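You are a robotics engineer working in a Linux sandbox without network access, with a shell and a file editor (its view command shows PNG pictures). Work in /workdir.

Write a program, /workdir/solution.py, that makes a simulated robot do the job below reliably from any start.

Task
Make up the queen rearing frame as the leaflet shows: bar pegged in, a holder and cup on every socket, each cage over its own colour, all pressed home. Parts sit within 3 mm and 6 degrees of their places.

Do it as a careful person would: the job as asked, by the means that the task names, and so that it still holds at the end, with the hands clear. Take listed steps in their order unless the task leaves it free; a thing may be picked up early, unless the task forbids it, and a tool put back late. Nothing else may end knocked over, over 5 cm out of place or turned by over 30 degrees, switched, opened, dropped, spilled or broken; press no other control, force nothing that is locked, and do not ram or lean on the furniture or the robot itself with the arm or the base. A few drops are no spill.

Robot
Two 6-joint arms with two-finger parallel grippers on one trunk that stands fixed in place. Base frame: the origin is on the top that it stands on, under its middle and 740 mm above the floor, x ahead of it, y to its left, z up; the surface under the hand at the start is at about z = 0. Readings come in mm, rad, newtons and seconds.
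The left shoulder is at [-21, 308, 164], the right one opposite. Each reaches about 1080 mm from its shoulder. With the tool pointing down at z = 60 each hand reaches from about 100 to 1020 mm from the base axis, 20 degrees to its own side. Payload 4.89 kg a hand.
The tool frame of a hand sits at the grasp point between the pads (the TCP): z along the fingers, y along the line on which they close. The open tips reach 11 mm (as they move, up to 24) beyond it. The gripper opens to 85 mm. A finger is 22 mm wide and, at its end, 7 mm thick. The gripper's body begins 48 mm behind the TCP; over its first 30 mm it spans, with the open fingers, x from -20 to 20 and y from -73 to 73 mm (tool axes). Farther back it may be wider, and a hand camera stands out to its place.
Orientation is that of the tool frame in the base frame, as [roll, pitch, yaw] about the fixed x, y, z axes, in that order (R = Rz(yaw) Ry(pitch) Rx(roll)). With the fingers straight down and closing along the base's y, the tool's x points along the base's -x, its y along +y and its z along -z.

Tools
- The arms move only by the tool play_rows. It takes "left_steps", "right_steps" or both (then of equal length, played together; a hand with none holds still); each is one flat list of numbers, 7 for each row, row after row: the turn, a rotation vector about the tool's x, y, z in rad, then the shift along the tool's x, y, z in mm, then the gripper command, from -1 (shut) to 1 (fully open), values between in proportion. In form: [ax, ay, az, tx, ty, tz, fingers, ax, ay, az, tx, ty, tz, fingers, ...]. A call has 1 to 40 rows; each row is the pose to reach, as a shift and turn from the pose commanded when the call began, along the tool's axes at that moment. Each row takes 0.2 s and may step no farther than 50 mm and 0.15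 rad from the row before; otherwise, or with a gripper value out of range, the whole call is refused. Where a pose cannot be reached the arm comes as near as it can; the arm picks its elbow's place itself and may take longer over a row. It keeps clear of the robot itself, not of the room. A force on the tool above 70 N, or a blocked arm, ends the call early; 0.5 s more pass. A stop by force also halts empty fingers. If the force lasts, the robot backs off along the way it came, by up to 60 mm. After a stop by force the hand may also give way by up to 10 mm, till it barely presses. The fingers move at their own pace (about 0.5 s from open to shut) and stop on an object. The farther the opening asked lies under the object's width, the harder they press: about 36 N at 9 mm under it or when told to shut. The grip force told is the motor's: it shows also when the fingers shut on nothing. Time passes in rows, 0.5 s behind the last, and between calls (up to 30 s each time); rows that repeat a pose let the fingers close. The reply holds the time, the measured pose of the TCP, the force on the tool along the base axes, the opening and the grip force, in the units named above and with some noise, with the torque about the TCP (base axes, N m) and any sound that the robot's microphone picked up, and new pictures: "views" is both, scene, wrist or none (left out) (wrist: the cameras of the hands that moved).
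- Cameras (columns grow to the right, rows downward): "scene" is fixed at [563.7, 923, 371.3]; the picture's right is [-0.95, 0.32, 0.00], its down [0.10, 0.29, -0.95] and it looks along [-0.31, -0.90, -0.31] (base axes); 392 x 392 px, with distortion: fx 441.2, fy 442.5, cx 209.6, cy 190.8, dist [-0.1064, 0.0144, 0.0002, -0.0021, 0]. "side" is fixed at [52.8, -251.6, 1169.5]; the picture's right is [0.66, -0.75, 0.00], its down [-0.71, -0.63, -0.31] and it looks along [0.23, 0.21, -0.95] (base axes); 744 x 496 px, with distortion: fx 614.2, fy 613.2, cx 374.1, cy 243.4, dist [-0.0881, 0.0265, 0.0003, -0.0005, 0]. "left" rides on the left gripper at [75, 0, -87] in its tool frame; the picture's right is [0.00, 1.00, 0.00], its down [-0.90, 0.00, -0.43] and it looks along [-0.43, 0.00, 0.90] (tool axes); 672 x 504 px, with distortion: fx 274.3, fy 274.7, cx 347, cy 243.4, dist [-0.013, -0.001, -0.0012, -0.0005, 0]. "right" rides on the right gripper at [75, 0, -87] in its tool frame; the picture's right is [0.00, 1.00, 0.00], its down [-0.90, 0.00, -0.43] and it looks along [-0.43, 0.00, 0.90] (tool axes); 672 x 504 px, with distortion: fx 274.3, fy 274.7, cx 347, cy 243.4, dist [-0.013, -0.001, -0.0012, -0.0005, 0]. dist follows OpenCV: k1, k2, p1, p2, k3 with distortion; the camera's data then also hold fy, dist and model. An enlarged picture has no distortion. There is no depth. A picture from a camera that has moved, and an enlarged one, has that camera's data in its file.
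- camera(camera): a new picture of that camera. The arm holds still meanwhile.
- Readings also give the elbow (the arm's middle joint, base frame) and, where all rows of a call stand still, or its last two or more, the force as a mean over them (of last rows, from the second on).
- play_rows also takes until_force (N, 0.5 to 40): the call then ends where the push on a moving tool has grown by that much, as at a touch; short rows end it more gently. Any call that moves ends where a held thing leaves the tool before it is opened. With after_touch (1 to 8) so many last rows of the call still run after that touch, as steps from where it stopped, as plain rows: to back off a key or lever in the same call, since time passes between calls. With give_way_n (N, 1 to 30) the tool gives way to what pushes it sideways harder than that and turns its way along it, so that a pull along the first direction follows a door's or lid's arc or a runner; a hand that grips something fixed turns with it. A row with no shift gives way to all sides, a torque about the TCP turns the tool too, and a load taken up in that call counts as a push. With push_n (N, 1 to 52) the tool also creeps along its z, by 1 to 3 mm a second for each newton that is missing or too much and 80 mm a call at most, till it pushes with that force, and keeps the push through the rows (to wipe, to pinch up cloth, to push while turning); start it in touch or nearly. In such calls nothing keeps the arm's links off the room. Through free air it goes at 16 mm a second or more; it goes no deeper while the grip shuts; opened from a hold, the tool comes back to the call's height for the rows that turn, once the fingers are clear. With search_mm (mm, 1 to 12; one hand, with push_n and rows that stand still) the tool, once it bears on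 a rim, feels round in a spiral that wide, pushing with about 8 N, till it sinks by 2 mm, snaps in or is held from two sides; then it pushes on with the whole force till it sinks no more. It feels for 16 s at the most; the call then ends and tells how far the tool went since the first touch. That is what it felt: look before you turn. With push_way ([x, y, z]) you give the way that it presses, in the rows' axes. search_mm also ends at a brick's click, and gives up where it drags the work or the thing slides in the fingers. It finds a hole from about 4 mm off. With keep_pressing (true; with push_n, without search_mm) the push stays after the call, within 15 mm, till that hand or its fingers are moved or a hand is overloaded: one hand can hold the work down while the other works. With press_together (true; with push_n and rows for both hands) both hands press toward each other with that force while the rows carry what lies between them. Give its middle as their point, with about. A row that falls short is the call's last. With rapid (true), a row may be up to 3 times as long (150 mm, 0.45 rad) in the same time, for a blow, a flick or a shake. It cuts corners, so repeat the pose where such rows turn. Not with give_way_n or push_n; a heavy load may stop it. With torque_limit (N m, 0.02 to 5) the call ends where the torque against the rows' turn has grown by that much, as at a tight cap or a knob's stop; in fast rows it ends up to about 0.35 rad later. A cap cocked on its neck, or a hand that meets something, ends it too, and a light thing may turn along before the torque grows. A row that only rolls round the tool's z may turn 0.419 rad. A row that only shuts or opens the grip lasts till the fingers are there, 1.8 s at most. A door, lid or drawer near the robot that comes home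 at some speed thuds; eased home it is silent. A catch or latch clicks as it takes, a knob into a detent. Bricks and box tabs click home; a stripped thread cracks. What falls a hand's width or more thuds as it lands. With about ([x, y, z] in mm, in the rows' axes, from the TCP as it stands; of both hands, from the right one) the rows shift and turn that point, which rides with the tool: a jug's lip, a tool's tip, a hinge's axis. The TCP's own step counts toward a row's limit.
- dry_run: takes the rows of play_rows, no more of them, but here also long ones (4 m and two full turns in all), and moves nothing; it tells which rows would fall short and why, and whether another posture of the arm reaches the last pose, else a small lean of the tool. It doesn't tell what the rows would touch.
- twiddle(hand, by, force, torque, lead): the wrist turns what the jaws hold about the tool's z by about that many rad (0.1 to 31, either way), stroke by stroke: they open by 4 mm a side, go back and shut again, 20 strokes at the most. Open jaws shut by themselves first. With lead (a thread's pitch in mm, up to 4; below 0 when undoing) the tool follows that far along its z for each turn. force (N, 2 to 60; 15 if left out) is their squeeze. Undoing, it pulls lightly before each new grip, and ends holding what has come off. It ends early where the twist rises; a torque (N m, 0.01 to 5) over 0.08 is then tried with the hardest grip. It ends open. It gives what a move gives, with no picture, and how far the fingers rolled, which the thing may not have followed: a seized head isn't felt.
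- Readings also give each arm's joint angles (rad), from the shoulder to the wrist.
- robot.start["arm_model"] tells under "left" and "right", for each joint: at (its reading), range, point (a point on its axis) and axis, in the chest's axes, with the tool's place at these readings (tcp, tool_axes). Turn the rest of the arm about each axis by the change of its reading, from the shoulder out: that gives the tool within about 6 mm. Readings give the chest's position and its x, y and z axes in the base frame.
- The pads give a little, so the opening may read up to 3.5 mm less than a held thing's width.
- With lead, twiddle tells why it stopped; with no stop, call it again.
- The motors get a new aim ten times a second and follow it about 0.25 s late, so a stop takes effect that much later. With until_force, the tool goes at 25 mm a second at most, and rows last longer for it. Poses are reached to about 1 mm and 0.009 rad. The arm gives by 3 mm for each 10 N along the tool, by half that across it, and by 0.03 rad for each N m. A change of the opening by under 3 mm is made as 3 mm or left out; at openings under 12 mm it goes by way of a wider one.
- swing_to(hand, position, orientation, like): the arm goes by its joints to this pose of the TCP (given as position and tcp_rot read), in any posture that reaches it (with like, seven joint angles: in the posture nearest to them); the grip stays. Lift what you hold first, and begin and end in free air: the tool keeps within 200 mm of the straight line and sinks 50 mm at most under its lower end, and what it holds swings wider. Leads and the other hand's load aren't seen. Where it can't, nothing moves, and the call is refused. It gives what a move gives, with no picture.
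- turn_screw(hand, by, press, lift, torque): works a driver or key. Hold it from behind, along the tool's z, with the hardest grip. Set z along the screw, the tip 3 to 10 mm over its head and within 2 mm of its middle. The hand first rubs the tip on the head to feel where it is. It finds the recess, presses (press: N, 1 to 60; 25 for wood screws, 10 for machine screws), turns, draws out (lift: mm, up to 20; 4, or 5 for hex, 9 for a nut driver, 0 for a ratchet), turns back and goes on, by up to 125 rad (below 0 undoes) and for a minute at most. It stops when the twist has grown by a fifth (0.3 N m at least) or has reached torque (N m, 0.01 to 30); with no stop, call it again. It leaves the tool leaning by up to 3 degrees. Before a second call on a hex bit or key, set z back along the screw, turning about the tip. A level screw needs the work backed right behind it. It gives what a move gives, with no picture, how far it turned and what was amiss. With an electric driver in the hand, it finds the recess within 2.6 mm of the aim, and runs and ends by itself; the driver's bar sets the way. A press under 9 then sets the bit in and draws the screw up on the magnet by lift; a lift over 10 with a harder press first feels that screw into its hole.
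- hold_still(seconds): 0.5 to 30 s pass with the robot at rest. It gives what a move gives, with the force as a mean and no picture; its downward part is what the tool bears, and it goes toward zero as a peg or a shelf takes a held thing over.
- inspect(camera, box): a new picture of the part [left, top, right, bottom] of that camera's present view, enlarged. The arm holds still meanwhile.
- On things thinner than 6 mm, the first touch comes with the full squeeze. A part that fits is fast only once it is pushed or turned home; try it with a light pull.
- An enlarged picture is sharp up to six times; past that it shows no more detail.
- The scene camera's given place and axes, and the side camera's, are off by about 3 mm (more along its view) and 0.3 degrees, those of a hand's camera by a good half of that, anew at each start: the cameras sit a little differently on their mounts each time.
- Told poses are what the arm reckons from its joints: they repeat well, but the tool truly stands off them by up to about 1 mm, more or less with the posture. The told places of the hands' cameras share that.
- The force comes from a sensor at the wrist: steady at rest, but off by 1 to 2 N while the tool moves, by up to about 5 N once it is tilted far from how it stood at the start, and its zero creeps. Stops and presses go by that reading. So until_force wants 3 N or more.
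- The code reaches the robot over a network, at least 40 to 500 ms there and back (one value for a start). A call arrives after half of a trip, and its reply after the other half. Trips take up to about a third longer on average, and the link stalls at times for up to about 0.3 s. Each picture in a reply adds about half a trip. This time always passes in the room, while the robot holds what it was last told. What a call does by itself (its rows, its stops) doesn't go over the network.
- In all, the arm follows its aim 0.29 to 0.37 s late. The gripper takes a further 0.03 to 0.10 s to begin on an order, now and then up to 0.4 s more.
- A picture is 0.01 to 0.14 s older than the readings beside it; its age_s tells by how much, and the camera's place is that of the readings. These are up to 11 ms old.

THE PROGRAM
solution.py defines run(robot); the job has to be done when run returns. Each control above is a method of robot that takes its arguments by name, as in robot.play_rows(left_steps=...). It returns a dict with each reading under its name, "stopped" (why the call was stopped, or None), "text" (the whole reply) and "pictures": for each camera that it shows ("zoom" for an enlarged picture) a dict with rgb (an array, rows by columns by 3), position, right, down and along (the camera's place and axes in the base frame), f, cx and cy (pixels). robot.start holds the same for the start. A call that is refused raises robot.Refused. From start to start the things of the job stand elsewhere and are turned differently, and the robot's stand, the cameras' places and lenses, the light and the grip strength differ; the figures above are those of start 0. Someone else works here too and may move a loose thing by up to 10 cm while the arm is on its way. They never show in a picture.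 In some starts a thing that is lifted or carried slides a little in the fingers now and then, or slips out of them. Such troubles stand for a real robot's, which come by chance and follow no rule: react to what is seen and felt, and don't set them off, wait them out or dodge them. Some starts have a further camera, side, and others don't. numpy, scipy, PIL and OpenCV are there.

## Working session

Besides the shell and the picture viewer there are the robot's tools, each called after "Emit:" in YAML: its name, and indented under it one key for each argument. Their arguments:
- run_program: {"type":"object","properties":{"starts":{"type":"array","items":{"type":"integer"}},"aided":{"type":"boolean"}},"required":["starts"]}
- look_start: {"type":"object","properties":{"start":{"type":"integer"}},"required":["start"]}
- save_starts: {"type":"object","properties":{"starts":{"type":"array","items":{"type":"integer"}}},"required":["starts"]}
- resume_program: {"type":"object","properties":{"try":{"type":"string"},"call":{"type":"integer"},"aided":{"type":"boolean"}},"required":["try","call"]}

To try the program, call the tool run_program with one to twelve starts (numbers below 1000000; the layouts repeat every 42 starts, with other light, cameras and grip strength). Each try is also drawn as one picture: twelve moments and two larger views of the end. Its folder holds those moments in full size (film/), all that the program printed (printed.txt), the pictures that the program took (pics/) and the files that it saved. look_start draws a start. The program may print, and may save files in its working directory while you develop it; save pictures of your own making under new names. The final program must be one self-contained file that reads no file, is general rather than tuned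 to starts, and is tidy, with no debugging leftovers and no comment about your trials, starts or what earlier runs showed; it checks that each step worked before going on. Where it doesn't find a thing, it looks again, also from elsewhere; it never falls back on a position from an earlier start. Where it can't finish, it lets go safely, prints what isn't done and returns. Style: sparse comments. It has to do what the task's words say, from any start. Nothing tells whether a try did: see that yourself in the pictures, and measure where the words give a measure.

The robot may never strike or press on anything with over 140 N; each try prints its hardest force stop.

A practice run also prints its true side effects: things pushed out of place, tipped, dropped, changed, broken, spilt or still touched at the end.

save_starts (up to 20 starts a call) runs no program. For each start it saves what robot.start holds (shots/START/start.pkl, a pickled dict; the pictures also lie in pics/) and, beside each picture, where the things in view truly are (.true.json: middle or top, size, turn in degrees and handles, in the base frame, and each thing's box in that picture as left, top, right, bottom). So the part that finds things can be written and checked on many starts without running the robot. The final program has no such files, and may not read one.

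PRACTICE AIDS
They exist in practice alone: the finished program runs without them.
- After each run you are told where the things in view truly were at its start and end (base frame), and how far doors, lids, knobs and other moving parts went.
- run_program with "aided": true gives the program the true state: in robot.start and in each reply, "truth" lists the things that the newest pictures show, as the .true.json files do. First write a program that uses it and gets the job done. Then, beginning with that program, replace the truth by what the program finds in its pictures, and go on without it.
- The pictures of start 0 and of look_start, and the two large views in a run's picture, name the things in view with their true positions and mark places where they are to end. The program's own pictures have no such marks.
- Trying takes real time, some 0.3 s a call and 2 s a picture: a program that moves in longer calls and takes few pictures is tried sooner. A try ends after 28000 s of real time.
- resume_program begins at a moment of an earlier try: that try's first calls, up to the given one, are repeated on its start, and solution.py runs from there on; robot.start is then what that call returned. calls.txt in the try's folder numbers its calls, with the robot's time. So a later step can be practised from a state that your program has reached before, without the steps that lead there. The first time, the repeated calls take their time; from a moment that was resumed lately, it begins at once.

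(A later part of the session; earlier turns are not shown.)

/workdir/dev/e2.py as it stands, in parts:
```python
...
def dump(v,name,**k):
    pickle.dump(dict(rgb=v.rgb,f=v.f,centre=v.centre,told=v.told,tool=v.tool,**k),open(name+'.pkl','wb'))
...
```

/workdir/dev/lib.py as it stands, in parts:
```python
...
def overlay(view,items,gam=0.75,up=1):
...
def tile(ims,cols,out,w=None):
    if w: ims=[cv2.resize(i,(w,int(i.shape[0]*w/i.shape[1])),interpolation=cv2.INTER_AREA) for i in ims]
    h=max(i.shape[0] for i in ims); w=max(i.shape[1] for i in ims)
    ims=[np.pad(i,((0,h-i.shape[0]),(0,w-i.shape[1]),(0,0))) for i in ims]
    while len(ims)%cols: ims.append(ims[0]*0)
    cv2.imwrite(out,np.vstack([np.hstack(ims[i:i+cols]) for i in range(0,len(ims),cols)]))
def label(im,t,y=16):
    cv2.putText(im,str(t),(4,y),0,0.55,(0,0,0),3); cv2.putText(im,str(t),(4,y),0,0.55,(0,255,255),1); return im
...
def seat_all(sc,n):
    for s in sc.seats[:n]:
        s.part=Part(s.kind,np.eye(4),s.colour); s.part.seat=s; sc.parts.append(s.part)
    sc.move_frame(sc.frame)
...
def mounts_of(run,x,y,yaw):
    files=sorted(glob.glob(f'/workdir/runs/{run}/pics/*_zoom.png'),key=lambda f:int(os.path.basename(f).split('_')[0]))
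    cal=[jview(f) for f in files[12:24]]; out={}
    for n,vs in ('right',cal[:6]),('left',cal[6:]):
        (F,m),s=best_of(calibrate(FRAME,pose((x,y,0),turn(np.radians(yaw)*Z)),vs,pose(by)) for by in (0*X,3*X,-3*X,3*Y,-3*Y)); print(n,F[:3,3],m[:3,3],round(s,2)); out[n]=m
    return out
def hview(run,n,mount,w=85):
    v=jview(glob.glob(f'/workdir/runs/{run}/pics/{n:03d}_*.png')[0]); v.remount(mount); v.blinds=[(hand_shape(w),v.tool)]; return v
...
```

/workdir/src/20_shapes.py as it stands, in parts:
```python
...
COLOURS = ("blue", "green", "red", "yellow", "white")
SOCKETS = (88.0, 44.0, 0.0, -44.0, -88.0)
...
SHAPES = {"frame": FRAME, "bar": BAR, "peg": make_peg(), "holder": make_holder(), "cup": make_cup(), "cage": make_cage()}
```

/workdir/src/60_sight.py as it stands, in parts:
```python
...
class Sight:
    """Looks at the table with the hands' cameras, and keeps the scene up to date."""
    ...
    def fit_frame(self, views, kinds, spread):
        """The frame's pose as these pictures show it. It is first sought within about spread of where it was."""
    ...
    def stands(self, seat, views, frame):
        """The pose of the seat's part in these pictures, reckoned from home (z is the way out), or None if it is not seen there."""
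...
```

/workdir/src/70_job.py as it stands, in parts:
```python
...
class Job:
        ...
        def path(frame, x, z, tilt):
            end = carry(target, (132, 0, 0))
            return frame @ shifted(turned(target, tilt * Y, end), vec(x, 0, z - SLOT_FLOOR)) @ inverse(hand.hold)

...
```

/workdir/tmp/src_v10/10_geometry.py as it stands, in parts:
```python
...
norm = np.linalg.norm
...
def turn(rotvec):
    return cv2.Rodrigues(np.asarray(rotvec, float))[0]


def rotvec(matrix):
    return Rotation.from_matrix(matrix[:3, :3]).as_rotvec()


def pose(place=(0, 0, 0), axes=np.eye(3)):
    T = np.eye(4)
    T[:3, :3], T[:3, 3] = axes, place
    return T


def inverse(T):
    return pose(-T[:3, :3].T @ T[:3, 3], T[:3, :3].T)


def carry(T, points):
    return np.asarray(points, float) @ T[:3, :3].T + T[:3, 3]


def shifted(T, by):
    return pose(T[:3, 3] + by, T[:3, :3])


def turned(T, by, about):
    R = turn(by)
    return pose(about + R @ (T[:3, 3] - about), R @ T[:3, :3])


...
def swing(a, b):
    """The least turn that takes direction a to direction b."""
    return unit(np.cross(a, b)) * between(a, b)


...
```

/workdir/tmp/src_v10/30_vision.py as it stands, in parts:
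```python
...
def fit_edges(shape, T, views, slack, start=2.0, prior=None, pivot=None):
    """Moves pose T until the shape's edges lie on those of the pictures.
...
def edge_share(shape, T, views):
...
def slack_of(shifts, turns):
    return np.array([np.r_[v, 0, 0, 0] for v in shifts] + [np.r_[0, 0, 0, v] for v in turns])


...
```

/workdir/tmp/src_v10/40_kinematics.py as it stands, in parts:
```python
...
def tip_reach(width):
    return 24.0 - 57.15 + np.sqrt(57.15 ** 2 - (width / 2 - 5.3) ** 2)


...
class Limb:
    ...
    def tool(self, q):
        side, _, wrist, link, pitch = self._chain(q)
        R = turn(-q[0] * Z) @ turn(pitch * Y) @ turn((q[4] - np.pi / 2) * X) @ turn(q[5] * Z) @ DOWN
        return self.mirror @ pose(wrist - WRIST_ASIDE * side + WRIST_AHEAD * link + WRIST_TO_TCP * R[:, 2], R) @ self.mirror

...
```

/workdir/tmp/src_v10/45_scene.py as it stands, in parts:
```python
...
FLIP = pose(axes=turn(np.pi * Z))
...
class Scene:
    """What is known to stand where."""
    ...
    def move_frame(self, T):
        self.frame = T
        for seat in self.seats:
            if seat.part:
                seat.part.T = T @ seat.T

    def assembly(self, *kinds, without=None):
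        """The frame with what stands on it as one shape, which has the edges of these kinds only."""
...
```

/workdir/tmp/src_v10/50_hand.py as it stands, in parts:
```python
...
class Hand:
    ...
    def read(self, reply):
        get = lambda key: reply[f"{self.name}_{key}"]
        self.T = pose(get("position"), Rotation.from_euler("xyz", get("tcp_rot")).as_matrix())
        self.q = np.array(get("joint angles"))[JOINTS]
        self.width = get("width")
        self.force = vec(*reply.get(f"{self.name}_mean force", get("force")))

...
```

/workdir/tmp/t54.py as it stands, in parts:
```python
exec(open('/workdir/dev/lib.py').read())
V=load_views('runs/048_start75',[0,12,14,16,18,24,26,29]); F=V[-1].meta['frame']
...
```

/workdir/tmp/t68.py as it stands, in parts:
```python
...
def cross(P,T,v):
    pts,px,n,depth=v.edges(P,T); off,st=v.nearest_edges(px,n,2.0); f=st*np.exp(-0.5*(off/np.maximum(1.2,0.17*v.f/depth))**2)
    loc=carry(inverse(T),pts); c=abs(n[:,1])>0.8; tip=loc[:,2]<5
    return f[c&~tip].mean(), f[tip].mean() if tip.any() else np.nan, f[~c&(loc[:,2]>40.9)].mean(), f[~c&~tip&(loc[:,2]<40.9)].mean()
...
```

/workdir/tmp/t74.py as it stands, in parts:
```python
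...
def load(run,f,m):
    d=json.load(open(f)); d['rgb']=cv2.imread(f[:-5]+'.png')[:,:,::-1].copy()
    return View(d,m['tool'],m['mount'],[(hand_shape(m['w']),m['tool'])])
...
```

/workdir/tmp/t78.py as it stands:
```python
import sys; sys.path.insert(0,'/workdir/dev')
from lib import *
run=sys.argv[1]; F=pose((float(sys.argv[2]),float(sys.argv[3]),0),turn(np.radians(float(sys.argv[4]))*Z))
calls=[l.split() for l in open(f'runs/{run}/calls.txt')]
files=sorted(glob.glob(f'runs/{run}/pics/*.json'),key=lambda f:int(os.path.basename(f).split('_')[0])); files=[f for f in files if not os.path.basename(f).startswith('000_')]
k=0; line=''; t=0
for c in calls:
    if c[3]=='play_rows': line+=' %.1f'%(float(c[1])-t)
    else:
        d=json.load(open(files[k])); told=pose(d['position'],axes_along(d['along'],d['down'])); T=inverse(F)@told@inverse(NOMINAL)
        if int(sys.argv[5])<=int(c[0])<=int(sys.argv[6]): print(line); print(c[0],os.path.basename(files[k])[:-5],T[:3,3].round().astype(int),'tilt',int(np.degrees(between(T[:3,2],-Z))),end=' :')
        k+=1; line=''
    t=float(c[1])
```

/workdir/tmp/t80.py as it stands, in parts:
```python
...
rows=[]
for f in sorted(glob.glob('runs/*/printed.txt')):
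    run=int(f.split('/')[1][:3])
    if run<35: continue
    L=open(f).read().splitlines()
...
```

View /workdir/tmp/m260.png

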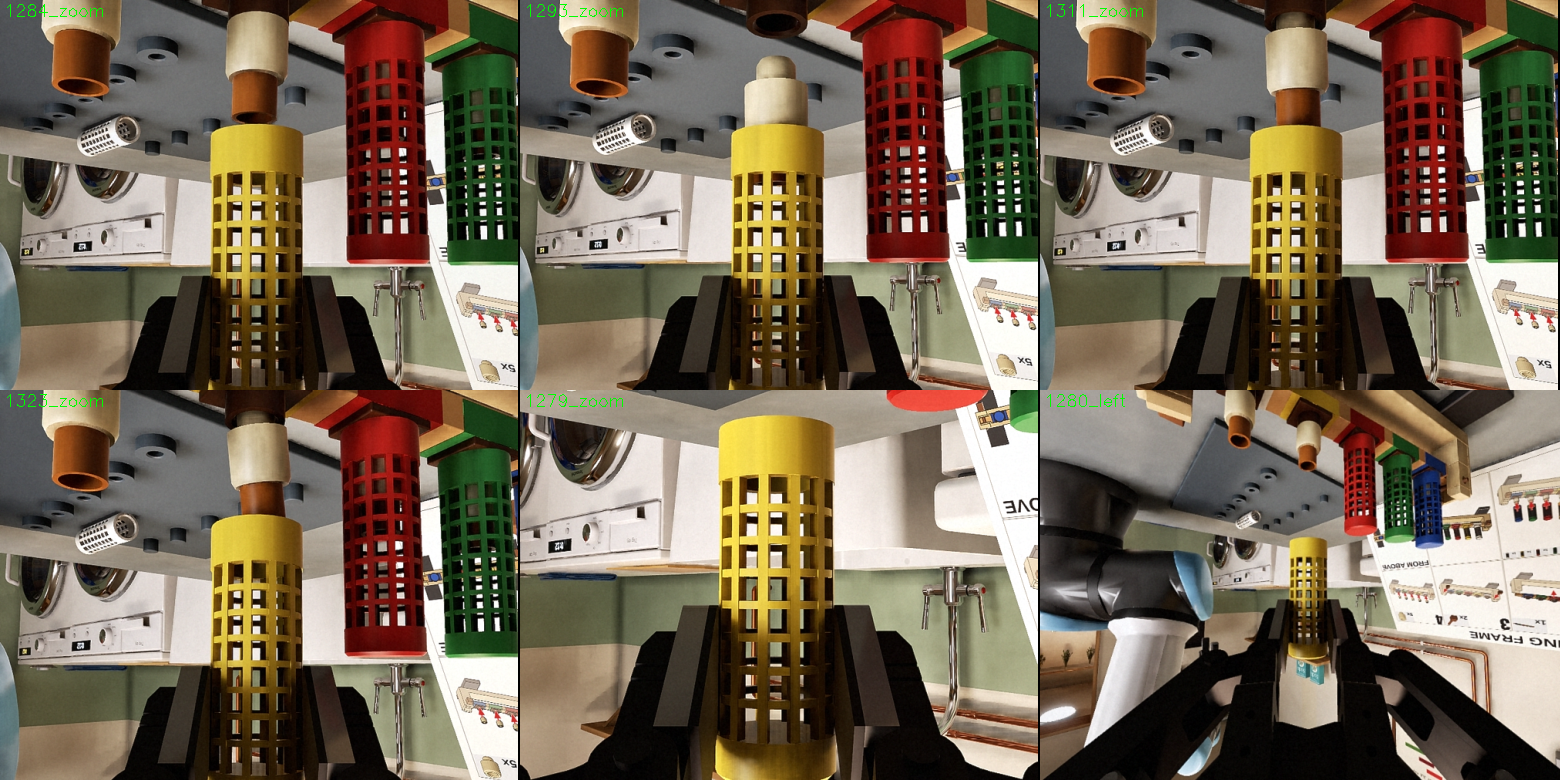

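```bash
cd /workdir && cat dev/log.py; ls runs | awk -F_ '{print $1}' | uniq -c | tr '\n' ' '; ls runs/05* | head -40; grep -l "pick" runs/*/*.txt | awk -F/ '{print $3}' | sort | uniq -c
```

```text
import pickle,time,sys,traceback
np.set_printoptions(precision=1,suppress=True,linewidth=220,legacy='1.25')
_clock=[0,0]; _views=[]; _f=open('log.txt','w'); _kept=[]
import resource
def log(*a):
    if a and a[0]=='SEAT': a+=('MB',resource.getrusage(0).ru_maxrss//1024,'cpu',int(time.process_time()))
    print('%4d'%_clock[0],*[('%.2f'%x if isinstance(x,float) else x) for x in a],file=_f,flush=True)
def keep(sc):
    _kept.append(dict(clock=_clock[0],bench=sc.bench,easel=sc.easel,mats=[sc.mats[m] for m in MATS],frame=sc.frame,parts=[(p.kind,p.T,p.colour,sc.seats.index(p.seat) if p.seat else None) for p in sc.parts])); pickle.dump(_kept,open('scenes.pkl','wb'))
_call=Hand.call
def _c(self,control,**k):
    r=_call(self,control,**k); _clock[0]=r.get('clock',_clock[0]); _clock[1]+=1
    if r.get('heard') and r['heard']!='snap': log('      HEARD',r['heard'])
    if r.get('truth'):
        global _pegs
        now=[(t['centre'],t['tilt']) for t in r['truth'] if t['name']=='locking peg' and 55<t['centre'][2]<72]
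        if [t for _,t in now]!=_pegs: log('      TRUE PEGS',now,sys._getframe(2).f_code.co_name,sys._getframe(3).f_code.co_name)
        _pegs=[t for _,t in now]
    return r
_pegs=[]
Hand.call=_c
_view=Hand.view
def _rec(self,*a,**k):
    v=_view(self,*a,**k); by=sys._getframe(1).f_code.co_name
    _views.append(dict(told=v.told,f=v.f,centre=v.centre,tool=v.tool,mount=self.mount,w=self.width,hand=self.name,q={self.name:self.q,self.other.name:self.other.q},by=by,clock=_clock[0],call=_clock[1],frame=self.scene.frame,
        held=self.held and (self.held.kind,self.hold),seated=[i for i,s in enumerate(self.scene.seats) if s.part]))
    pickle.dump(_views,open('views.pkl','wb')); v.number=len(_views)-1
    if by not in('sweep',): log('        view',v.number,by,'call',_clock[1])
    return v
Hand.view=_rec
_run=run
def run(robot):
    try: _run(robot)
    except BaseException: log(traceback.format_exc()); raise
    finally:
        import resource; log('cpu',time.process_time(),'MB',resource.getrusage(0).ru_maxrss//1024)
def _si(self,*a): Exception.__init__(self,*a); log('      RAISED',*a,'in',sys._getframe(2).f_code.co_name,sys._getframe(3).f_code.co_name)
Setback.__init__=_si
      1 002       1 005       1 006       1 007       3 008       1 009       1 010       1 011       1 012       1 013       1 014       1 015       1 016       1 017      10 018       8 019       1 020       6 021       1 022       1 023       1 024       1 025       1 026       1 027       1 028       5 029       8 030      10 031      11 032       1 033       1 034       1 035       1 036       1 037       1 038       1 039       1 040      10 041       1 042       1 043       1 044       1 045       1 046       1 047      11 048      12 049       1 050       1 051       1 052      12 053       1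 054       1 055      12 056      12 057       1 058       1 059      12 060       1 061      12 062       1 063       1 064      12 065      12 066 runs/050_start89:
calls.txt
film
film.png
log.txt
printed.txt
solution.py

runs/051_start89:
calls.txt
film
film.png
log.txt
pics
printed.txt
scenes.pkl
solution.py
views.pkl

runs/052_start89:
calls.txt
film
film.png
log.txt
pics
printed.txt
scenes.pkl
solution.py
views.pkl

runs/053_start100:
calls.txt
film
film.png
log.txt
pics
printed.txt
scenes.pkl
solution.py
views.pkl
    103 log.txt
      1 printed.txt
```

```bash
cd /workdir && sed -i "s#runs/\*/printed.txt#runs/*/log.txt#; s/if run<35/if run<29/" tmp/t80.py && python3 tmp/t80.py; cat dev/lib.py; cat src/30_vision.py
```

```text
-61 84 retries [('049_start93', 742, 5)] lat [0.51 0.9  1.48] pick tilts Counter({25: 78, 35: 6})
-53 36 retries [] lat [0.51 0.83 1.36] pick tilts Counter({35: 34, 55: 1, 45: 1})
-45 102 retries [] lat [0.58 0.95 1.24] pick tilts Counter({45: 93, 55: 5, 35: 4})
-37 17 retries [] lat [0.63 0.9  1.04] pick tilts Counter({55: 17})
-29 3 retries [] lat [0.58 0.6  0.61] pick tilts Counter({60: 3})
37 1 retries [] lat [0.45 0.45 0.45] pick tilts Counter({55: 1})
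45 33 retries [('030_start6', 892, 5), ('031_start10', 702, 3)] lat [0.7  1.02 1.3 ] pick tilts Counter({45: 32, 35: 1})
53 65 retries [] lat [0.58 1.04 1.22] pick tilts Counter({35: 63, 25: 2})
61 108 retries [('049_start124', 727, 3)] lat [0.54 0.94 1.3 ] pick tilts Counter({25: 101, 35: 5, 45: 2})
import glob,pickle,json,os,sys
def log(*a): pass
def keep(*a): pass
for _f in sorted(glob.glob('/workdir/src/*.py')): exec(compile(open(_f).read(),_f,'exec'))
np.set_printoptions(precision=2,suppress=True,linewidth=180)
def overlay(view,items,gam=0.75,up=1):
    im=((view.rgb[:,:,::-1]/255.)**gam*255).astype('u1').copy()
    if up!=1: im=cv2.resize(im,None,fx=up,fy=up,interpolation=cv2.INTER_CUBIC)
    for sh,T in items:
        _,px,n,_=view.edges(sh,T)
        if not len(px): continue
        off,st=view.nearest_edges(px,n,2.0)
        for p,o,s in zip(px,off,st):
            p=(p+0.5)*up-0.5
            cv2.circle(im,(int(p[0]*8),int(p[1]*8)),8,(0,255,0) if s>0.3 and abs(o)<1.5 else (255,0,255),-1,cv2.LINE_AA,3)
    return im
def tile(ims,cols,out,w=None):
    if w: ims=[cv2.resize(i,(w,int(i.shape[0]*w/i.shape[1])),interpolation=cv2.INTER_AREA) for i in ims]
    h=max(i.shape[0] for i in ims); w=max(i.shape[1] for i in ims)
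    ims=[np.pad(i,((0,h-i.shape[0]),(0,w-i.shape[1]),(0,0))) for i in ims]
    while len(ims)%cols: ims.append(ims[0]*0)
    cv2.imwrite(out,np.vstack([np.hstack(ims[i:i+cols]) for i in range(0,len(ims),cols)]))
def label(im,t,y=16):
    cv2.putText(im,str(t),(4,y),0,0.55,(0,0,0),3); cv2.putText(im,str(t),(4,y),0,0.55,(0,255,255),1); return im
NOMINAL=pose((74.5,0,-88.5),axes_along(vec(-0.4305,0,0.9026),vec(-0.9,0,-0.43)))
def pview(f):
    p=pickle.load(open(f,'rb')); v=View(p); v.tool=v.told@inverse(NOMINAL); return v
def lview(f):
    d=pickle.load(open(f,'rb'))
    t=d['told']; v=View(dict(rgb=d['rgb'],f=d['f'],cx=d['centre'][0],cy=d['centre'][1],position=t[:3,3],along=t[:3,2],down=t[:3,1]),d['tool'],d.get('mount',np.eye(4)),[(hand_shape(d.get('w',85)),d['tool'])])
    v.meta=d; return v
def jview(f):
    d=json.load(open(f[:-4]+'.json')); d['rgb']=cv2.imread(f)[:,:,::-1].copy(); v=View(d); v.tool=v.told@inverse(NOMINAL); return v
def load_views(run,which=None,by=None):
    log=pickle.load(open(f'{run}/views.pkl','rb')); files=sorted(glob.glob(f'{run}/pics/*.json'),key=lambda f:int(os.path.basename(f).split('_')[0]))
    js=[json.load(open(f)) for f in files]; out=[]; k=0
    for i,m in enumerate(log):
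        j=k
        while j<len(js) and not (norm(np.subtract(js[j]['position'],m['told'][:3,3]))<0.06 and abs(js[j]['f']-m['f'])<0.06 and abs(js[j]['cx']-m['centre'][0])<0.06): j+=1
        if j==len(js): out.append(None); continue
        k=j+1
        if (which is not None and i not in which) or (by and m['by'] not in by): out.append(None); continue
        d=dict(js[j]); d['rgb']=cv2.imread(files[j][:-5]+'.png')[:,:,::-1].copy()
        v=View(d,m['tool'],m['mount'],[(hand_shape(m['w']),m['tool'])]); v.robot=np.vstack(LIMB[m['hand']].balls(m['q'][m['hand']])[:2]+LIMB[OTHER[m['hand']]].balls(m['q'][OTHER[m['hand']]])+[rod((0,0,20),(-100,0,500),48)]); v.meta=m; v.number=i; v.file=files[j]; out.append(v)
    return [v for v in out if v is not None]
def truth_of(start):
    th={}
    for f in glob.glob(f'/workdir/shots/{start%42 if start>43 else start}/pics/*.true.json'):
        for t in json.load(open(f))['things']: th[(t['name'],tuple(t['centre']))]=t
    return list(th.values())

START=pickle.load(open('/workdir/shots/0/start.pkl','rb'))
LIMB={n:Limb(START['arm_model'][n],vec(*START['chest position'])) for n in('left','right')}; OTHER={'left':'right','right':'left'}
def chart_image(ov):
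    ov.chart=Chart(*ov.corners,1.5); a,b=0,1e-9
    for v in ov.views:
        w=ov.chart.weight(v,ov.scene.ground(v),ov.z)[...,None]; a=a+w*ov.chart.warp(v,v.rgb,ov.z); b=b+w
    return (a/b).astype('u1')[:,:,::-1].copy()
def draw_on(chart,im,hulls,col):
    for h in hulls: cv2.polylines(im,[cv2.convexHull((((h[:,:2]-chart.low)/chart.cell)[:,::-1]*8).astype('i4'))],True,col,1,cv2.LINE_AA,3)
class FakeRobot:
    start=START
    def camera(self,camera): return {'pictures':START['pictures']}
def fake_hands(sc):
    L,R=Hand(FakeRobot(),'left',sc),Hand(FakeRobot(),'right',sc); L.other,R.other=R,L
    for H in(L,R): H.q=H.home; H.T=H.limb.tool(H.home)
    return L,R
def seat_all(sc,n):
    for s in sc.seats[:n]:
        s.part=Part(s.kind,np.eye(4),s.colour); s.part.seat=s; sc.parts.append(s.part)
    sc.move_frame(sc.frame)
def scene_at(run,v):
    S=pickle.load(open(run+'/scenes.pkl','rb')); s=[k for k in S if k['clock']<=v.meta['clock']] or S[:1]; s=s[-1]
    sc=Scene(); set_bench(sc,s); sc.frame=v.meta['frame']; sc.parts=[Part(k,T,c) for k,T,c,seat in s['parts'] if seat is None]
    for i in v.meta['seated']: p=Part(sc.seats[i].kind,np.eye(4),sc.seats[i].colour); sc.parts.append(p); sc.fill(sc.seats[i],p)
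    return sc
def show(run,ns,out='tmp/a.png',cols=2,w=560,plain=False):
    ims=[]
    for v in load_views(run,ns):
        m=v.meta; sc=scene_at(run,v); items=[(sc.assembly('frame','bar','holder','cup','cage'),sc.frame)]
        held=[(SHAPES[m['held'][0]],v.tool@m['held'][1])] if m['held'] else []
        items+=[(p.shape,p.T) for p in sc.loose()] if not held else []
        ims.append(label(overlay(v,[] if plain else items+held,0.6),v.number))
    tile(ims,cols,out,w)

def set_bench(sc,s):
    sc.bench=s['bench']; sc.easel=s.get('easel',sc.bench@pose(160*X))
    sc.mats=dict(zip(MATS,s.get('mats',[sc.bench@pose(y*Y) for y in MAT_PLACES])))
def scene_of(run,k=0):
    s=pickle.load(open(f'/workdir/runs/{run}/scenes.pkl','rb'))[k]; sc=Scene(); set_bench(sc,s); sc.frame=s['frame']
    sc.parts=[Part(k,T,c) for k,T,c,seat in s['parts'] if seat is None]
    for k,T,c,i in s['parts']:
        if i is not None: p=Part(k,T,c); sc.parts.append(p); sc.fill(sc.seats[i],p)
    return sc
def mounts_of(run,x,y,yaw):
    files=sorted(glob.glob(f'/workdir/runs/{run}/pics/*_zoom.png'),key=lambda f:int(os.path.basename(f).split('_')[0]))
    cal=[jview(f) for f in files[12:24]]; out={}
    for n,vs in ('right',cal[:6]),('left',cal[6:]):
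        (F,m),s=best_of(calibrate(FRAME,pose((x,y,0),turn(np.radians(yaw)*Z)),vs,pose(by)) for by in (0*X,3*X,-3*X,3*Y,-3*Y)); print(n,F[:3,3],m[:3,3],round(s,2)); out[n]=m
    return out
def hview(run,n,mount,w=85):
    v=jview(glob.glob(f'/workdir/runs/{run}/pics/{n:03d}_*.png')[0]); v.remount(mount); v.blinds=[(hand_shape(w),v.tool)]; return v
def survey_of(run,M,frame):
    files=sorted(glob.glob(f'/workdir/runs/{run}/pics/*.png'),key=lambda f:int(os.path.basename(f).split('_')[0]))
    k=next(i for i,f in enumerate(files) if f.endswith('zoom.png'))-1; files=files[k:k+24]; views=[]
    for i,f in enumerate(files):
        v=jview(f); v.remount(M['left' if i<12 else 'right']); v.blinds=[(hand_shape(85),v.tool)]
        v.robot=np.vstack([rod((0,0,20),(-100,0,500),48)]+[rod((-21,y,0),(-21,y,300),90) for y in (308,-308)]); views.append(v)
    sc=Scene(); hands=fake_hands(sc); sc.find_bench(views[::2]); sc.move_frame(frame)
    for mat,T in sc.mats.items(): sc.fit_mat(mat,[T],views)
    return sc,hands,views
class View:
    """One picture with its camera. tool is the hand's pose then, and mount corrects the camera's place on it."""

    def __init__(self, picture, tool=np.eye(4), mount=np.eye(4), blinds=(), robot=()):
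        self.f, self.centre = picture["f"], vec(picture["cx"], picture["cy"])
        self.rgb, self.tool, self.blinds, self.robot = picture["rgb"], tool, list(blinds), robot
        if "dist" in picture:
            ideal = np.array([[self.f, 0, self.centre[0]], [0, self.f, self.centre[1]], [0, 0, 1]])
            lens = ideal.copy()
            lens[1, 1] = picture.get("fy", self.f)
            self.rgb = cv2.undistort(self.rgb, lens, np.array(picture["dist"], float), None, ideal)
        self.told = pose(picture["position"], axes_along(picture["along"], picture["down"]))
        self.size = vec(self.rgb.shape[1], self.rgb.shape[0])
        self.remount(mount)

    def tones(self):
        return cv2.GaussianBlur((60000 * np.linspace(0, 1, 256) ** 0.6).astype("u2")[self.rgb], (0, 0), 0.9)

    def remount(self, mount):
        self.camera = self.tool @ mount @ inverse(self.tool) @ self.told
        self.eye, self.axes = self.camera[:3, 3], self.camera[:3, :3]

    def behind(self, shape, T):
        """The same picture, with one more thing in it that hides others."""
        view = copy.copy(self)
        view.tones, view.blinds = self.tones, self.blinds + [(shape, T)]
        return view

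    def project(self, points):
        local = (points - self.eye) @ self.axes
        depth = np.maximum(local[..., 2], 1.0)
        return self.centre + self.f * local[..., :2] / depth[..., None], depth

    def shows(self, points, margin=3):
        pixels, depth = self.project(points)
        seen = (depth > 20) & (pixels > margin).all(1) & (pixels < self.size - 1 - margin).all(1)
        for shape, T in self.blinds:
            back = inverse(T)
            seen[seen] = ~shape.hides(carry(back, points[seen]), carry(back, self.eye))
        return seen

    def edges(self, shape, T):
        points, tangents = shape.edges(carry(inverse(T), self.eye))
        points, tangents = carry(T, points), tangents @ T[:3, :3].T
        seen = self.shows(points)
        points, tangents = points[seen], tangents[seen]
        pixels, depth = self.project(points)
        along = self.project(points + 0.1 * tangents)[0] - pixels
        length = norm(along, axis=1)
        keep = length * depth > 0.025 * self.f
        along = along[keep] / length[keep, None]
        return points[keep], pixels[keep], along[:, ::-1] * (1, -1), depth[keep]

    def nearest_edges(self, pixels, normals, reach):
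        """For each pixel, the way along its normal to the likeliest edge, and that edge's strength (0 to 1)."""
        steps = np.arange(-np.ceil(2 * reach) - 2, np.ceil(2 * reach) + 3)
        grid = pixels[:, None] + steps[:, None] * normals[:, None]
        profile = 0
        for aside in (-2, 0, 2):
            at = (grid + aside * normals[:, None, ::-1] * (1, -1)).astype("f4")
            profile = profile + cv2.remap(self.tones, at, None, cv2.INTER_LINEAR, borderMode=cv2.BORDER_REPLICATE) / 60000
        slope = norm(profile[:, 2:] - profile[:, :-2], axis=2) / 3
        left, middle, right = slope[:, :-2], slope[:, 1:-1], slope[:, 2:]
        offsets = steps[2:-2] + 0.5 * (left - right) / np.minimum(left - 2 * middle + right, -1e-6)
        strength = np.where((middle >= left) & (middle > right), middle ** 2 / (middle ** 2 + 0.05 ** 2), 0)
        best = np.arange(len(pixels)), (strength * np.exp(-0.5 * (steps[2:-2] / reach) ** 2)).argmax(1)
        return np.where(strength[best] > 0, offsets[best], 0), strength[best]


def edge_terms(shape, T, view, reach):
    """Edge points, how a shift of each moves it across its edge (px per mm), the offsets (px) and their weights."""
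    points, pixels, normals, depth = view.edges(shape, T)
    if not len(points):
        return points, points, np.zeros(0), np.zeros(0)
    offsets, strength = view.nearest_edges(pixels, normals, reach)
    inward = -((pixels - view.centre) * normals).sum(1)
    gains = np.column_stack([view.f * normals, inward]) @ view.axes.T / depth[:, None]
    return points, gains, offsets, strength / (1 + (offsets / (0.6 * reach)) ** 2) ** 2


def fit_edges(shape, T, views, slack, start=2.0, prior=None, pivot=None):
    """Moves pose T until the shape's edges lie on those of the pictures.

    slack holds the moves to allow, one per row: a shift and a turn about pivot, each as large as is likely.
    start is how far off the edges may be at first (mm). Gives the pose and the share of edges that were found.
    """
    prior = T if prior is None else prior
    pivot = shape.points.mean(0) if pivot is None else pivot
    to_moves = np.linalg.pinv(slack.T)
    for reach in np.r_[np.geomspace(start, min(start, 0.2), 7), 0.15, 0.15]:
        centre = carry(T, pivot)
        gone = to_moves @ np.r_[centre - carry(prior, pivot), rotvec(T[:3, :3] @ prior[:3, :3].T)]
        H, g = np.eye(len(slack)), -gone
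        for view in views:
            scale = view.f / norm(centre - view.eye)
            points, gains, offsets, weights = edge_terms(shape, T, view, max(1.5, reach * scale))
            J = np.hstack([gains, np.cross(points - centre, gains)]) @ slack.T
            weights = weights / max(2.0, 0.7 * reach * scale) ** 2
            H, g = H + J.T @ (weights[:, None] * J), g + J.T @ (weights * offsets)
        move = np.linalg.solve(H, g) @ slack
        T = shifted(turned(T, move[3:], centre), move[:3])
    return T, edge_share(shape, T, views)


def edge_share(shape, T, views):
    found = []
    for view in views:
        _, pixels, normals, depth = view.edges(shape, T)
        if len(pixels):
            offsets, strength = view.nearest_edges(pixels, normals, 2.0)
            found.append(strength * np.exp(-0.5 * (offsets / np.maximum(1.2, 0.17 * view.f / depth)) ** 2))
    return np.concatenate(found).mean() if sum(map(len, found)) > 25 else 0.0


def slack_of(shifts, turns):
    return np.array([np.r_[v, 0, 0, 0] for v in shifts] + [np.r_[0, 0, 0, v] for v in turns])


def calibrate(shape, T, views, mount):
    """Finds a hand camera's true place on its hand, from pictures of a thing that stands level on the table."""
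    stiffness = 1 / np.r_[20, 20, 0.3, 0.002, 0.002, 0.1, 1.5, 1.5, 2.5, [0.003] * 3] ** 2
    for reach in np.r_[np.geomspace(5, 0.3, 12), 0.3]:
        for view in views:
            view.remount(mount)
        gone = np.r_[0, 0, T[2, 3], swing(Z, T[:3, 2]), mount[:3, 3], rotvec(mount)]
        H, g = np.diag(stiffness), -stiffness * gone
        for view in views:
            scale = view.f / norm(T[:3, 3] - view.eye)
            points, gains, offsets, weights = edge_terms(shape, T, view, max(1.5, reach * scale))
            R, hand = view.tool[:3, :3], view.tool[:3, 3]
            J = np.hstack([gains, np.cross(points - T[:3, 3], gains), -gains @ R, -np.cross(points - hand, gains) @ R])
            weights = weights * 30 / max(weights.sum(), 30) / max(2.0, 0.4 * reach * scale) ** 2
            H, g = H + J.T @ (weights[:, None] * J), g + J.T @ (weights * offsets)
        move = np.linalg.solve(H, g)
        T = shifted(turned(T, move[3:6], T[:3, 3]), move[:3])
        mount = pose(move[6:9], turn(move[9:])) @ mount
    return (T, mount), edge_share(shape, T, views)
```

```bash
cd /workdir && cat > tmp/t81.py <<'EOF'
exec(open('/workdir/dev/lib.py').read())
run='066_start260'
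M=mounts_of(run,256,-13,11) if not os.path.exists('tmp/m260.pkl') else pickle.load(open('tmp/m260.pkl','rb'))
pickle.dump(M,open('tmp/m260.pkl','wb'))
sc=Scene(); sc.frame=pose((256,-13,0),turn(np.radians(11)*Z)); seat_all(sc,13)
print([s.name for s in sc.seats[13:]],COLOURS,SOCKETS)
v=hview(run,1284,M['left'],23); w=hview(run,1280,M['left'],23)
sg=Sight(sc,[])
best=None
for F in (sc.frame,sc.frame@FLIP):
    sc.move_frame(F)
    try: T=sg.fit_frame([v,w],['frame','bar','holder','cup'],2.1); s=edge_share(sc.assembly('frame','bar','holder','cup'),T,[v,w]); print(T[:3,3],s)
    except Exception as e: print(e); continue
    if best is None or s>best[1]: best=T,s
F=best[0]; sc.move_frame(F)
seat=min(sc.seats[13:],key=lambda s:norm((F@s.T)[:2,3]-v.tool[:2,3]))
H=shifted(F@seat.T,(seat.depth+5)*Z)
print('hold',(inverse(v.tool)@H)[:3,2:].T)
across=v.tool[:3,1]; piv=carry(v.tool,(0,0,tip_reach(23)-6)); fw=np.cross(across,Z)
ims=[]
for n in (1279,1284,1293,1311,1323):
    u=hview(run,n,M['left'],23); G=u.tool@inverse(v.tool)
    res=[]
    for a in np.arange(-0.3,0.31,0.05):
      for d in (-3,0,3):
        S=G@turned(shifted(H,d*fw),a*across,carry(H,(0,0,20)))
        P,s=fit_edges(SHAPES['cage'],S,[u],slack_of([4*Z,3*fw,0.3*across],[0.1*across]),1.5)
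        P=inverse(G)@P
        res.append((s,np.degrees(swing(Z,P[:3,2])@across),(P[:3,3]-H[:3,3])@fw,(P[:3,3]-H[:3,3])@Z,(carry(P,(0,0,50))-carry(H,(0,0,50)))@fw,G@P))
    res.sort(key=lambda r:-r[0]); print(n,'share at believed',edge_share(SHAPES['cage'],G@H,[u]))
    for r in res[:25:6]: print('  ',np.round(r[:5],2))
    ims.append(label(overlay(u,[(SHAPES['cage'],res[0][5])]),n))
ims.append(label(overlay(v,[(SHAPES['cage'],H),(sc.assembly('bar','holder','cup'),F)]),'believed'))
tile(ims,3,'tmp/a.png',600)
EOF
python3 tmp/t81.py
```

```text
right [253.37 -14.7   -0.28] [-0.95  1.39  2.08] 0.75
left [253.84 -14.61  -0.12] [1.7  0.28 0.89] 0.75
['the cage on blue', 'the cage on green', 'the cage on red', 'the cage on yellow', 'the cage on white'] ('blue', 'green', 'red', 'yellow', 'white') (88.0, 44.0, 0.0, -44.0, -88.0)
[255.3  -13.1    0.04] 0.5657775938259672
[255.31 -13.09   0.04] 0.5659252739638233
hold [[-0.86 -0.   -0.51]
 [39.34  0.26 41.97]]
1279 share at believed 0.661274130958882
   [0.71 0.   0.05 0.08 0.05]
   [ 0.71  0.08 -0.01  0.08  0.05]
   [ 0.71  0.15 -0.06  0.08  0.07]
   [ 0.7  -0.16  0.2   0.06  0.06]
   [ 0.66  1.53 -0.66  0.04  0.68]
1284 share at believed 0.6366281174717641
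   [ 0.69  0.19 -0.09  0.11  0.08]
   [ 0.69  0.25 -0.17  0.12  0.05]
   [ 0.69  0.4  -0.21  0.11  0.14]
   [ 0.6   1.6   0.25 -0.23  1.65]
   [ 0.54 -3.47  2.24  0.13 -0.78]
1293 share at believed 0.6443990586837939
   [ 0.71  0.64 -0.38  0.11  0.18]
   [ 0.71  0.54 -0.3   0.12  0.18]
   [ 0.7   0.4  -0.29  0.13  0.06]
   [ 0.62  2.09 -0.03 -0.22  1.79]
   [ 0.54 -3.87  3.24  0.39 -0.14]
1311 share at believed 0.618586332077585
   [ 0.7  -0.69  0.66  0.14  0.06]
   [ 0.69 -0.83  0.73  0.14  0.  ]
   [ 0.69 -0.9   0.78  0.14 -0.  ]
   [ 0.61  1.99 -0.3   0.22  1.43]
   [ 0.57  2.99 -0.27  0.04  2.34]
1323 share at believed 0.4661040773142303
   [ 0.71 -2.86  2.36  0.26 -0.14]
   [ 0.71 -2.96  2.54  0.22 -0.04]
   [ 0.7  -2.64  2.47  0.19  0.17]
   [ 0.67 -2.96  3.    0.1   0.42]
   [0.58 1.61 1.06 0.08 2.46]
```

```bash
cd /workdir && cat > tmp/t82.py <<'EOF'
exec(open('/workdir/dev/lib.py').read())
run='066_start260'
M=pickle.load(open('tmp/m260.pkl','rb'))
sc=Scene(); sc.frame=pose((255.3,-13.1,0),turn(np.radians(11)*Z)); seat_all(sc,13)
sg=Sight(sc,[])
v=hview(run,1284,M['left'],23); w=hview(run,1280,M['left'],23)
F=sg.fit_frame([v,w],['frame','bar','holder','cup'],2.1)
print(carry(inverse(F),v.tool[:3,3]),carry(inverse(F),v.eye))
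ims=[]
for n in (1284,1311,1323):
    u=hview(run,n,M['left'],23); items=[]
    for i in (6,11,7,12):
        s=sc.seats[i]; off=sg.stands(s,[u],F)
        print(n,s.name,None if off is None else (off[:3,3],np.degrees(rotvec(off))))
        if off is not None: items.append((SHAPES[s.kind],F@s.T@off))
    h,wd=u.rgb.shape[:2]
    ims.append(cv2.resize(u.rgb[:h//2,:wd*2//3,::-1],None,fx=1.6,fy=1.6,interpolation=cv2.INTER_CUBIC))
u=hview(run,1293,M['left'],23); ims.append(cv2.resize(u.rgb[:h//2,:wd*2//3,::-1],None,fx=1.6,fy=1.6,interpolation=cv2.INTER_CUBIC))
ims=[((i/255.)**0.7*255).astype('u1') for i in ims]
tile(ims,2,'tmp/a.png',760)
EOF
python3 tmp/t82.py; python3 tmp/t78.py 066_start260 256 -13 11 1226 1290; cat runs/066_start260/printed.txt
```

```text
[-51.95  13.81 156.6 ] [-108.98  112.84  136.04]
1284 the holder on yellow (array([0.01, 0.41, 0.08]), array([ 1.01, -0.65, -0.  ]))
1284 the cup on yellow (array([-0.3 , -0.33,  0.19]), array([ 0.6 , -0.84, -0.  ]))
1284 the holder on white (array([ 0.12,  0.14, -0.04]), array([-0.32, -0.47,  0.01]))
1284 the cup on white (array([0.33, 0.17, 0.23]), array([-0.52, -0.51,  0.  ]))
1311 the holder on yellow (array([0.19, 0.44, 5.33]), array([ 0.3 ,  1.35, -0.03]))
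1311 the cup on yellow None
1311 the holder on white (array([0.49, 0.13, 0.43]), array([ 0.35, -0.21,  0.  ]))
1311 the cup on white (array([ 0.77, -0.25,  0.46]), array([-0.45, -0.34, -0.01]))
1323 the holder on yellow None
1323 the cup on yellow None
1323 the holder on white (array([ 0.12, -0.02,  0.24]), array([-0.05, -0.1 , -0.  ]))
1323 the cup on white (array([ 0.46, -0.05,  0.37]), array([-0.54, -0.48,  0.  ]))
 1.8 1.2 1.2 1.4 2.4 1.6 1.6 1.8
1227 1293_zoom [-53  14 156] tilt 59 : 31.2 1.2 1.2 1.4 1.8 1.6 1.6 1.5 1.6 1.6 1.6 1.6 1.7 1.6 1.6 1.5 2.2
1245 1311_zoom [-52  13 157] tilt 59 : 31.2 1.2 1.2 1.6 1.3 1.6 1.6 1.6 1.6 1.4
1256 1323_zoom [-53  15 157] tilt 58 : 31.2 1.2 1.2 1.4 1.5 1.6 1.6 1.6 1.6 1.6 1.6 1.6 1.6 1.6 1.6 1.5 1.6 1.6 1.6 1.6 1.6 1.5 2.0 1.6 3.1
1282 1349_zoom [-44   0 197] tilt 0 :the cage on green: the green cage is not in the fingers; looking again
The frame is made up.
```

View /workdir/tmp/a.png

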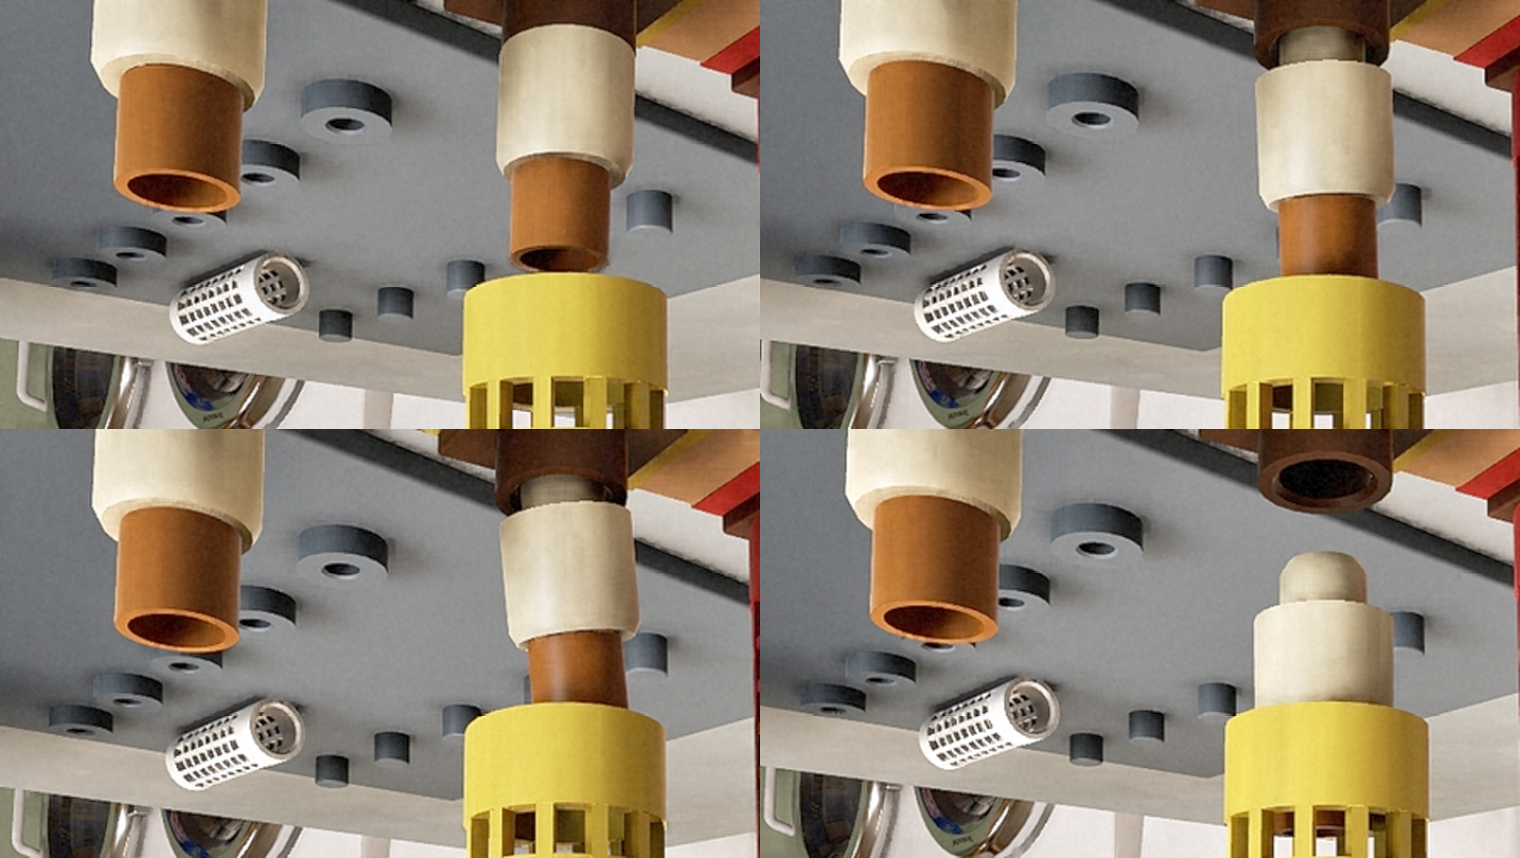

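```bash
cd /workdir && sed -n 742,830p runs/049_start93/log.txt | grep -v " view " | cut -c1-150 | head -64; echo ------; sed -n 727,800p runs/049_start124/log.txt | grep -v " view " | cut -c1-150 | head -48
```

```text
1933     direct 9.50
1933    pick green cage [ 392.9 -349.9   19.8] [-0.9  0.4 -0. ] left tool [ 0.4 -0.3 -0.9] hold [-0.9 -0.  -0.5] [38.1  0.  44.5] open 9.00 short 0
1954     follow [-0.5  0.1  0.1] 0.20 0.57
1960     follow [-0.3 -0.1  0.1] 0.10 0.57
1967     grip [-0.  -0.  -0.1] 23.80 [1.  0.8 0.8]
1975     in hand [ 0.3 -0.3  0.5] -0.40 0.52
1975        wide [ 0.3 -0.3  0.5] -0.40 0.62
1975     frame [ 0.  -0.4 -0.2] -0.43 0.76
1983     in hand [-0.2 -0.2 -0.2] 0.20 0.60
1983        wide [-0.2 -0.2 -0.2] 0.20 0.70
1983     frame [-0.5  0.3  0.2] 0.50 0.64
1992       stopped: stopped in row 13 (left hand): the force on the tool changed by as muc [370.8  16.7 128.8] [0.3 0.1 1.6]
1992       push 8.70 [-0.3  0.   1.3] 23.80 
1994       push 8.40 [0.  0.5 8.6] 23.80 
1995     plug [-0.2  0.   7.9] 8.64
1997     in hand [-0.2  0.2  0. ] -0.60 0.58
1997        wide [-0.2  0.2  0. ] -0.60 0.68
1997     frame [-0.1 -0.   0.3] 0.10 0.62
2007       stopped: stopped in row 12 (left hand): the force on the tool changed by as muc [370.9  16.  128.9] [ 0.4 -0.4  1.8]
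2007       push 8.70 [ 0.4 -0.4  1.8] 23.80 
2008       push 8.40 [0.1 0.  8.8] 23.80 
2010     plug [-0.7  0.8  7.9] 8.75
2012     in hand [0.4 0.1 0. ] 0.60 0.59
2012        wide [0.4 0.1 0. ] 0.60 0.69
2012     frame [ 0.4 -0.5  0.2] -0.11 0.61
2021       stopped: stopped in row 13 (left hand): the force on the tool changed by as muc [370.   17.8 128.8] [1.  0.1 2.1]
2021       push 8.50 [0.4 0.2 2. ] 23.80 
2022       push 8.30 [0.4 0.3 6.3] 23.80 
2024       push 8.10 [0.4 0.2 9.1] 23.80 
2025     plug [-0.4  0.6  7.6] 9.10
2027     in hand [-0.   0.2  0.4] -0.70 0.64
2027     frame [-0.6  0.4 -0. ] 0.16 0.64
2036       stopped: stopped in row 13 (left hand): the force on the tool changed by as muc [371.4  17.  129.2] [ 0.6 -0.1  1.9]
2036       push 8.80 [0.5 0.3 1.7] 23.80 
2037       push 8.50 [0.1 0.6 7.9] 23.80 
2039     plug [-0.2 -0.2  8. ] 7.86
2041     in hand [-0.  -0.1 -0.1] -0.20 0.62
2041     frame [ 0.8 -0.5  0.3] 0.19 0.61
2049       stopped: stopped in row 13 (left hand): the force on the tool changed by as muc [369.4  15.6 129.2] [0.8 0.  1.3]
2049       push 8.40 [1.2 0.4 1.4] 23.80 
2051       push 8.00 [0.6 0.6 8. ] 23.80 
2052     plug [-0.3  0.3  7.5] 7.98
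2054 SETBACK the green cage does not go in
2068       push 11.60 [0. 0. 0.] 23.80 
2070       push 9.40 [-0.4 -0.5 -0.2] 23.80 
2071       push 7.30 [-0.5  0.3  0.2] 23.80 
2073       push 5.10 [-0.1  0.4  0.2] 23.80 
2074       push 4.10 [-0.3  0.3  0.1] 23.80 
2076       push 2.10 [-0.6  0.4  0.6] 23.80 
2077       push 1.10 [-0.6  0.8  4. ] 23.80 
2102   patch green [ 400. -354.] 760 [('cage', 0.72, 0.94)]
2102      -> green cage [ 398.6 -353.2   20.1] [-0.9  0.4 -0. ]
2102 SEAT the cage on green 2 MB 270 cpu 291
2108     frame [-0.4 -0.6  0.3] -0.55 0.67
2108     stands [-0.4  0.2  0.7] [0.3 0.3 0. ] 0.15
2117     frame [-0.   1.2  0.4] 0.22 0.61
2117     stands [ 0.2 -0.1  0.4] [-0.  -0.3 -0. ] 0.18
2130   patch white [ 87. -58.] 92 [('holder', 0.0, 0.0), ('cage', 0.0, 0.0)]
2130     direct 7.00
2130    pick green cage [ 398.6 -353.2   20.1] [-0.9  0.4 -0. ] left tool [ 0.4 -0.3 -0.9] hold [-0.9 -0.  -0.5] [35.  -0.  41.5] open 9.00 short 0
2156     follow [-0.5  0.2 -0.1] 0.10 0.75
2161     follow [ 0.  -0.2 -0.1] 0.10 0.73
2169     grip [-0. -0. -0.] 23.80 [0.5 0.3 0.3]
2176     in hand [-0.3 -0.2  0.3] -0.10 0.73
------
1923     direct 10.91
1923    pick red cage [484.6  23.5  11.9] [-1.  -0.1  0. ] left tool [ 0.5  0.  -0.9] hold [ 0.9  0.  -0.5] [-11.    0.   25.4] open 9.00 short 0
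1944     follow [ 0.2  0.1 -0.2] 0.30 0.72
1950     follow [-0.3 -0.2 -0.3] 0.00 0.53
1959     grip [ 0.4  0.  -0.3] 22.20 [2.1 0.2 0.1]
1966     in hand [0.1 0.4 0.2] 0.00 0.67
1966     frame [ 0.1 -0.1 -0.3] 0.09 0.71
1974     in hand [-0.6 -0.4  0.6] 1.30 0.50
1974        wide [-0.6 -0.4  0.6] 1.30 0.60
1974     frame [-0.1 -0.  -0.2] -0.27 0.67
1983       stopped: stopped in row 7 (left hand): the force on the tool changed by as much [302.6  64.9 108.8] [1.  0.6 0.1]
1983       push 21.70 [0.4 0.3 1.9] 22.20 
1984       push 21.50 [-0.3  2.9  8.8] 22.20 
1986     plug [-0.4 -0.1 21. ] 8.81
1988     in hand [-0.   0.2 -0.3] 0.30 0.55
1988        wide [-0.   0.2 -0.3] 0.30 0.65
1988     frame [ 0.2 -0.3 -0.4] 0.11 0.70
1996       stopped: stopped in row 4 (left hand): the force on the tool changed by as much [303.5  63.6 118.5] [ 0.8  0.3 -0.8]
1996       push 31.60 [0.3 0.8 1.5] 22.20 
1998       push 30.90 [-0.6  1.2  9.7] 22.20 
1999     plug [ 0.4  0.5 30.4] 9.67
2000     in hand [ 0.2 -0.1 -0.4] 0.00 0.56
2000        wide [ 0.2 -0.1 -0.4] 0.00 0.66
2000     frame [ 0.  -0.3 -0.2] 0.00 0.69
2010       stopped: stopped in row 8 (left hand): the force on the tool changed by as much [302.6  66.8 107.6] [ 1.5  0.  -1.9]
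2010       push 20.80 [ 0.1 -0.8  0.4] 22.20 
2011       push 17.80 [-0.5 -0.2  0.7] 22.20 
2013       push 14.80 [-1.1  0.7  0.7] 22.20 
2014       push 12.10 [-1.3  0.8  0.6] 22.20 
2016       push 8.70 [-0.9  1.1  0.8] 22.20 
2018       push 6.00 [-0.6 -0.8  0.1] 22.20 
2019       push 2.60 [-0.8  0.3  0.2] 22.20 
2021       push 1.40 [-0.9  1.1  6.6] 22.20 
2023       push 1.20 [-1.2  1.2 11.3] 22.20 
2024     plug [-0.3  0.8  0.7] 11.26
2028       rise
2029       rise
2036     frame [-0.1 -0.8 -0.4] -0.10 0.76
2036     stands [-0.2  0.   2. ] [ 0.  -0.3 -0. ] 0.73
2043       push 12.60 [0. 0. 0.] 0.00 
2044       push 8.30 [ 0.1 -0.4  0.5] 0.00 
2046       push 5.20 [ 0.7 -0.3  2.1] 0.00 
2048       push 5.00 [ 0.6  0.4 12.7] 0.00 
2049       push 3.70 [-1.4  2.1 21.2] 0.00 SNAP
2051     PRESS cage 0.70 21.20 snap
2053 SEAT the cage on yellow 1 MB 269 cpu 238
2053     direct 2.76
2053    pick yellow cage [ 431.6 -197.    19.8] [ 0.8 -0.6  0. ] right tool [-0.5  0.5 -0.7] hold [-0.7 -0.  -0.7] [29.2  0.  50. ] open 9.00 short 0
```

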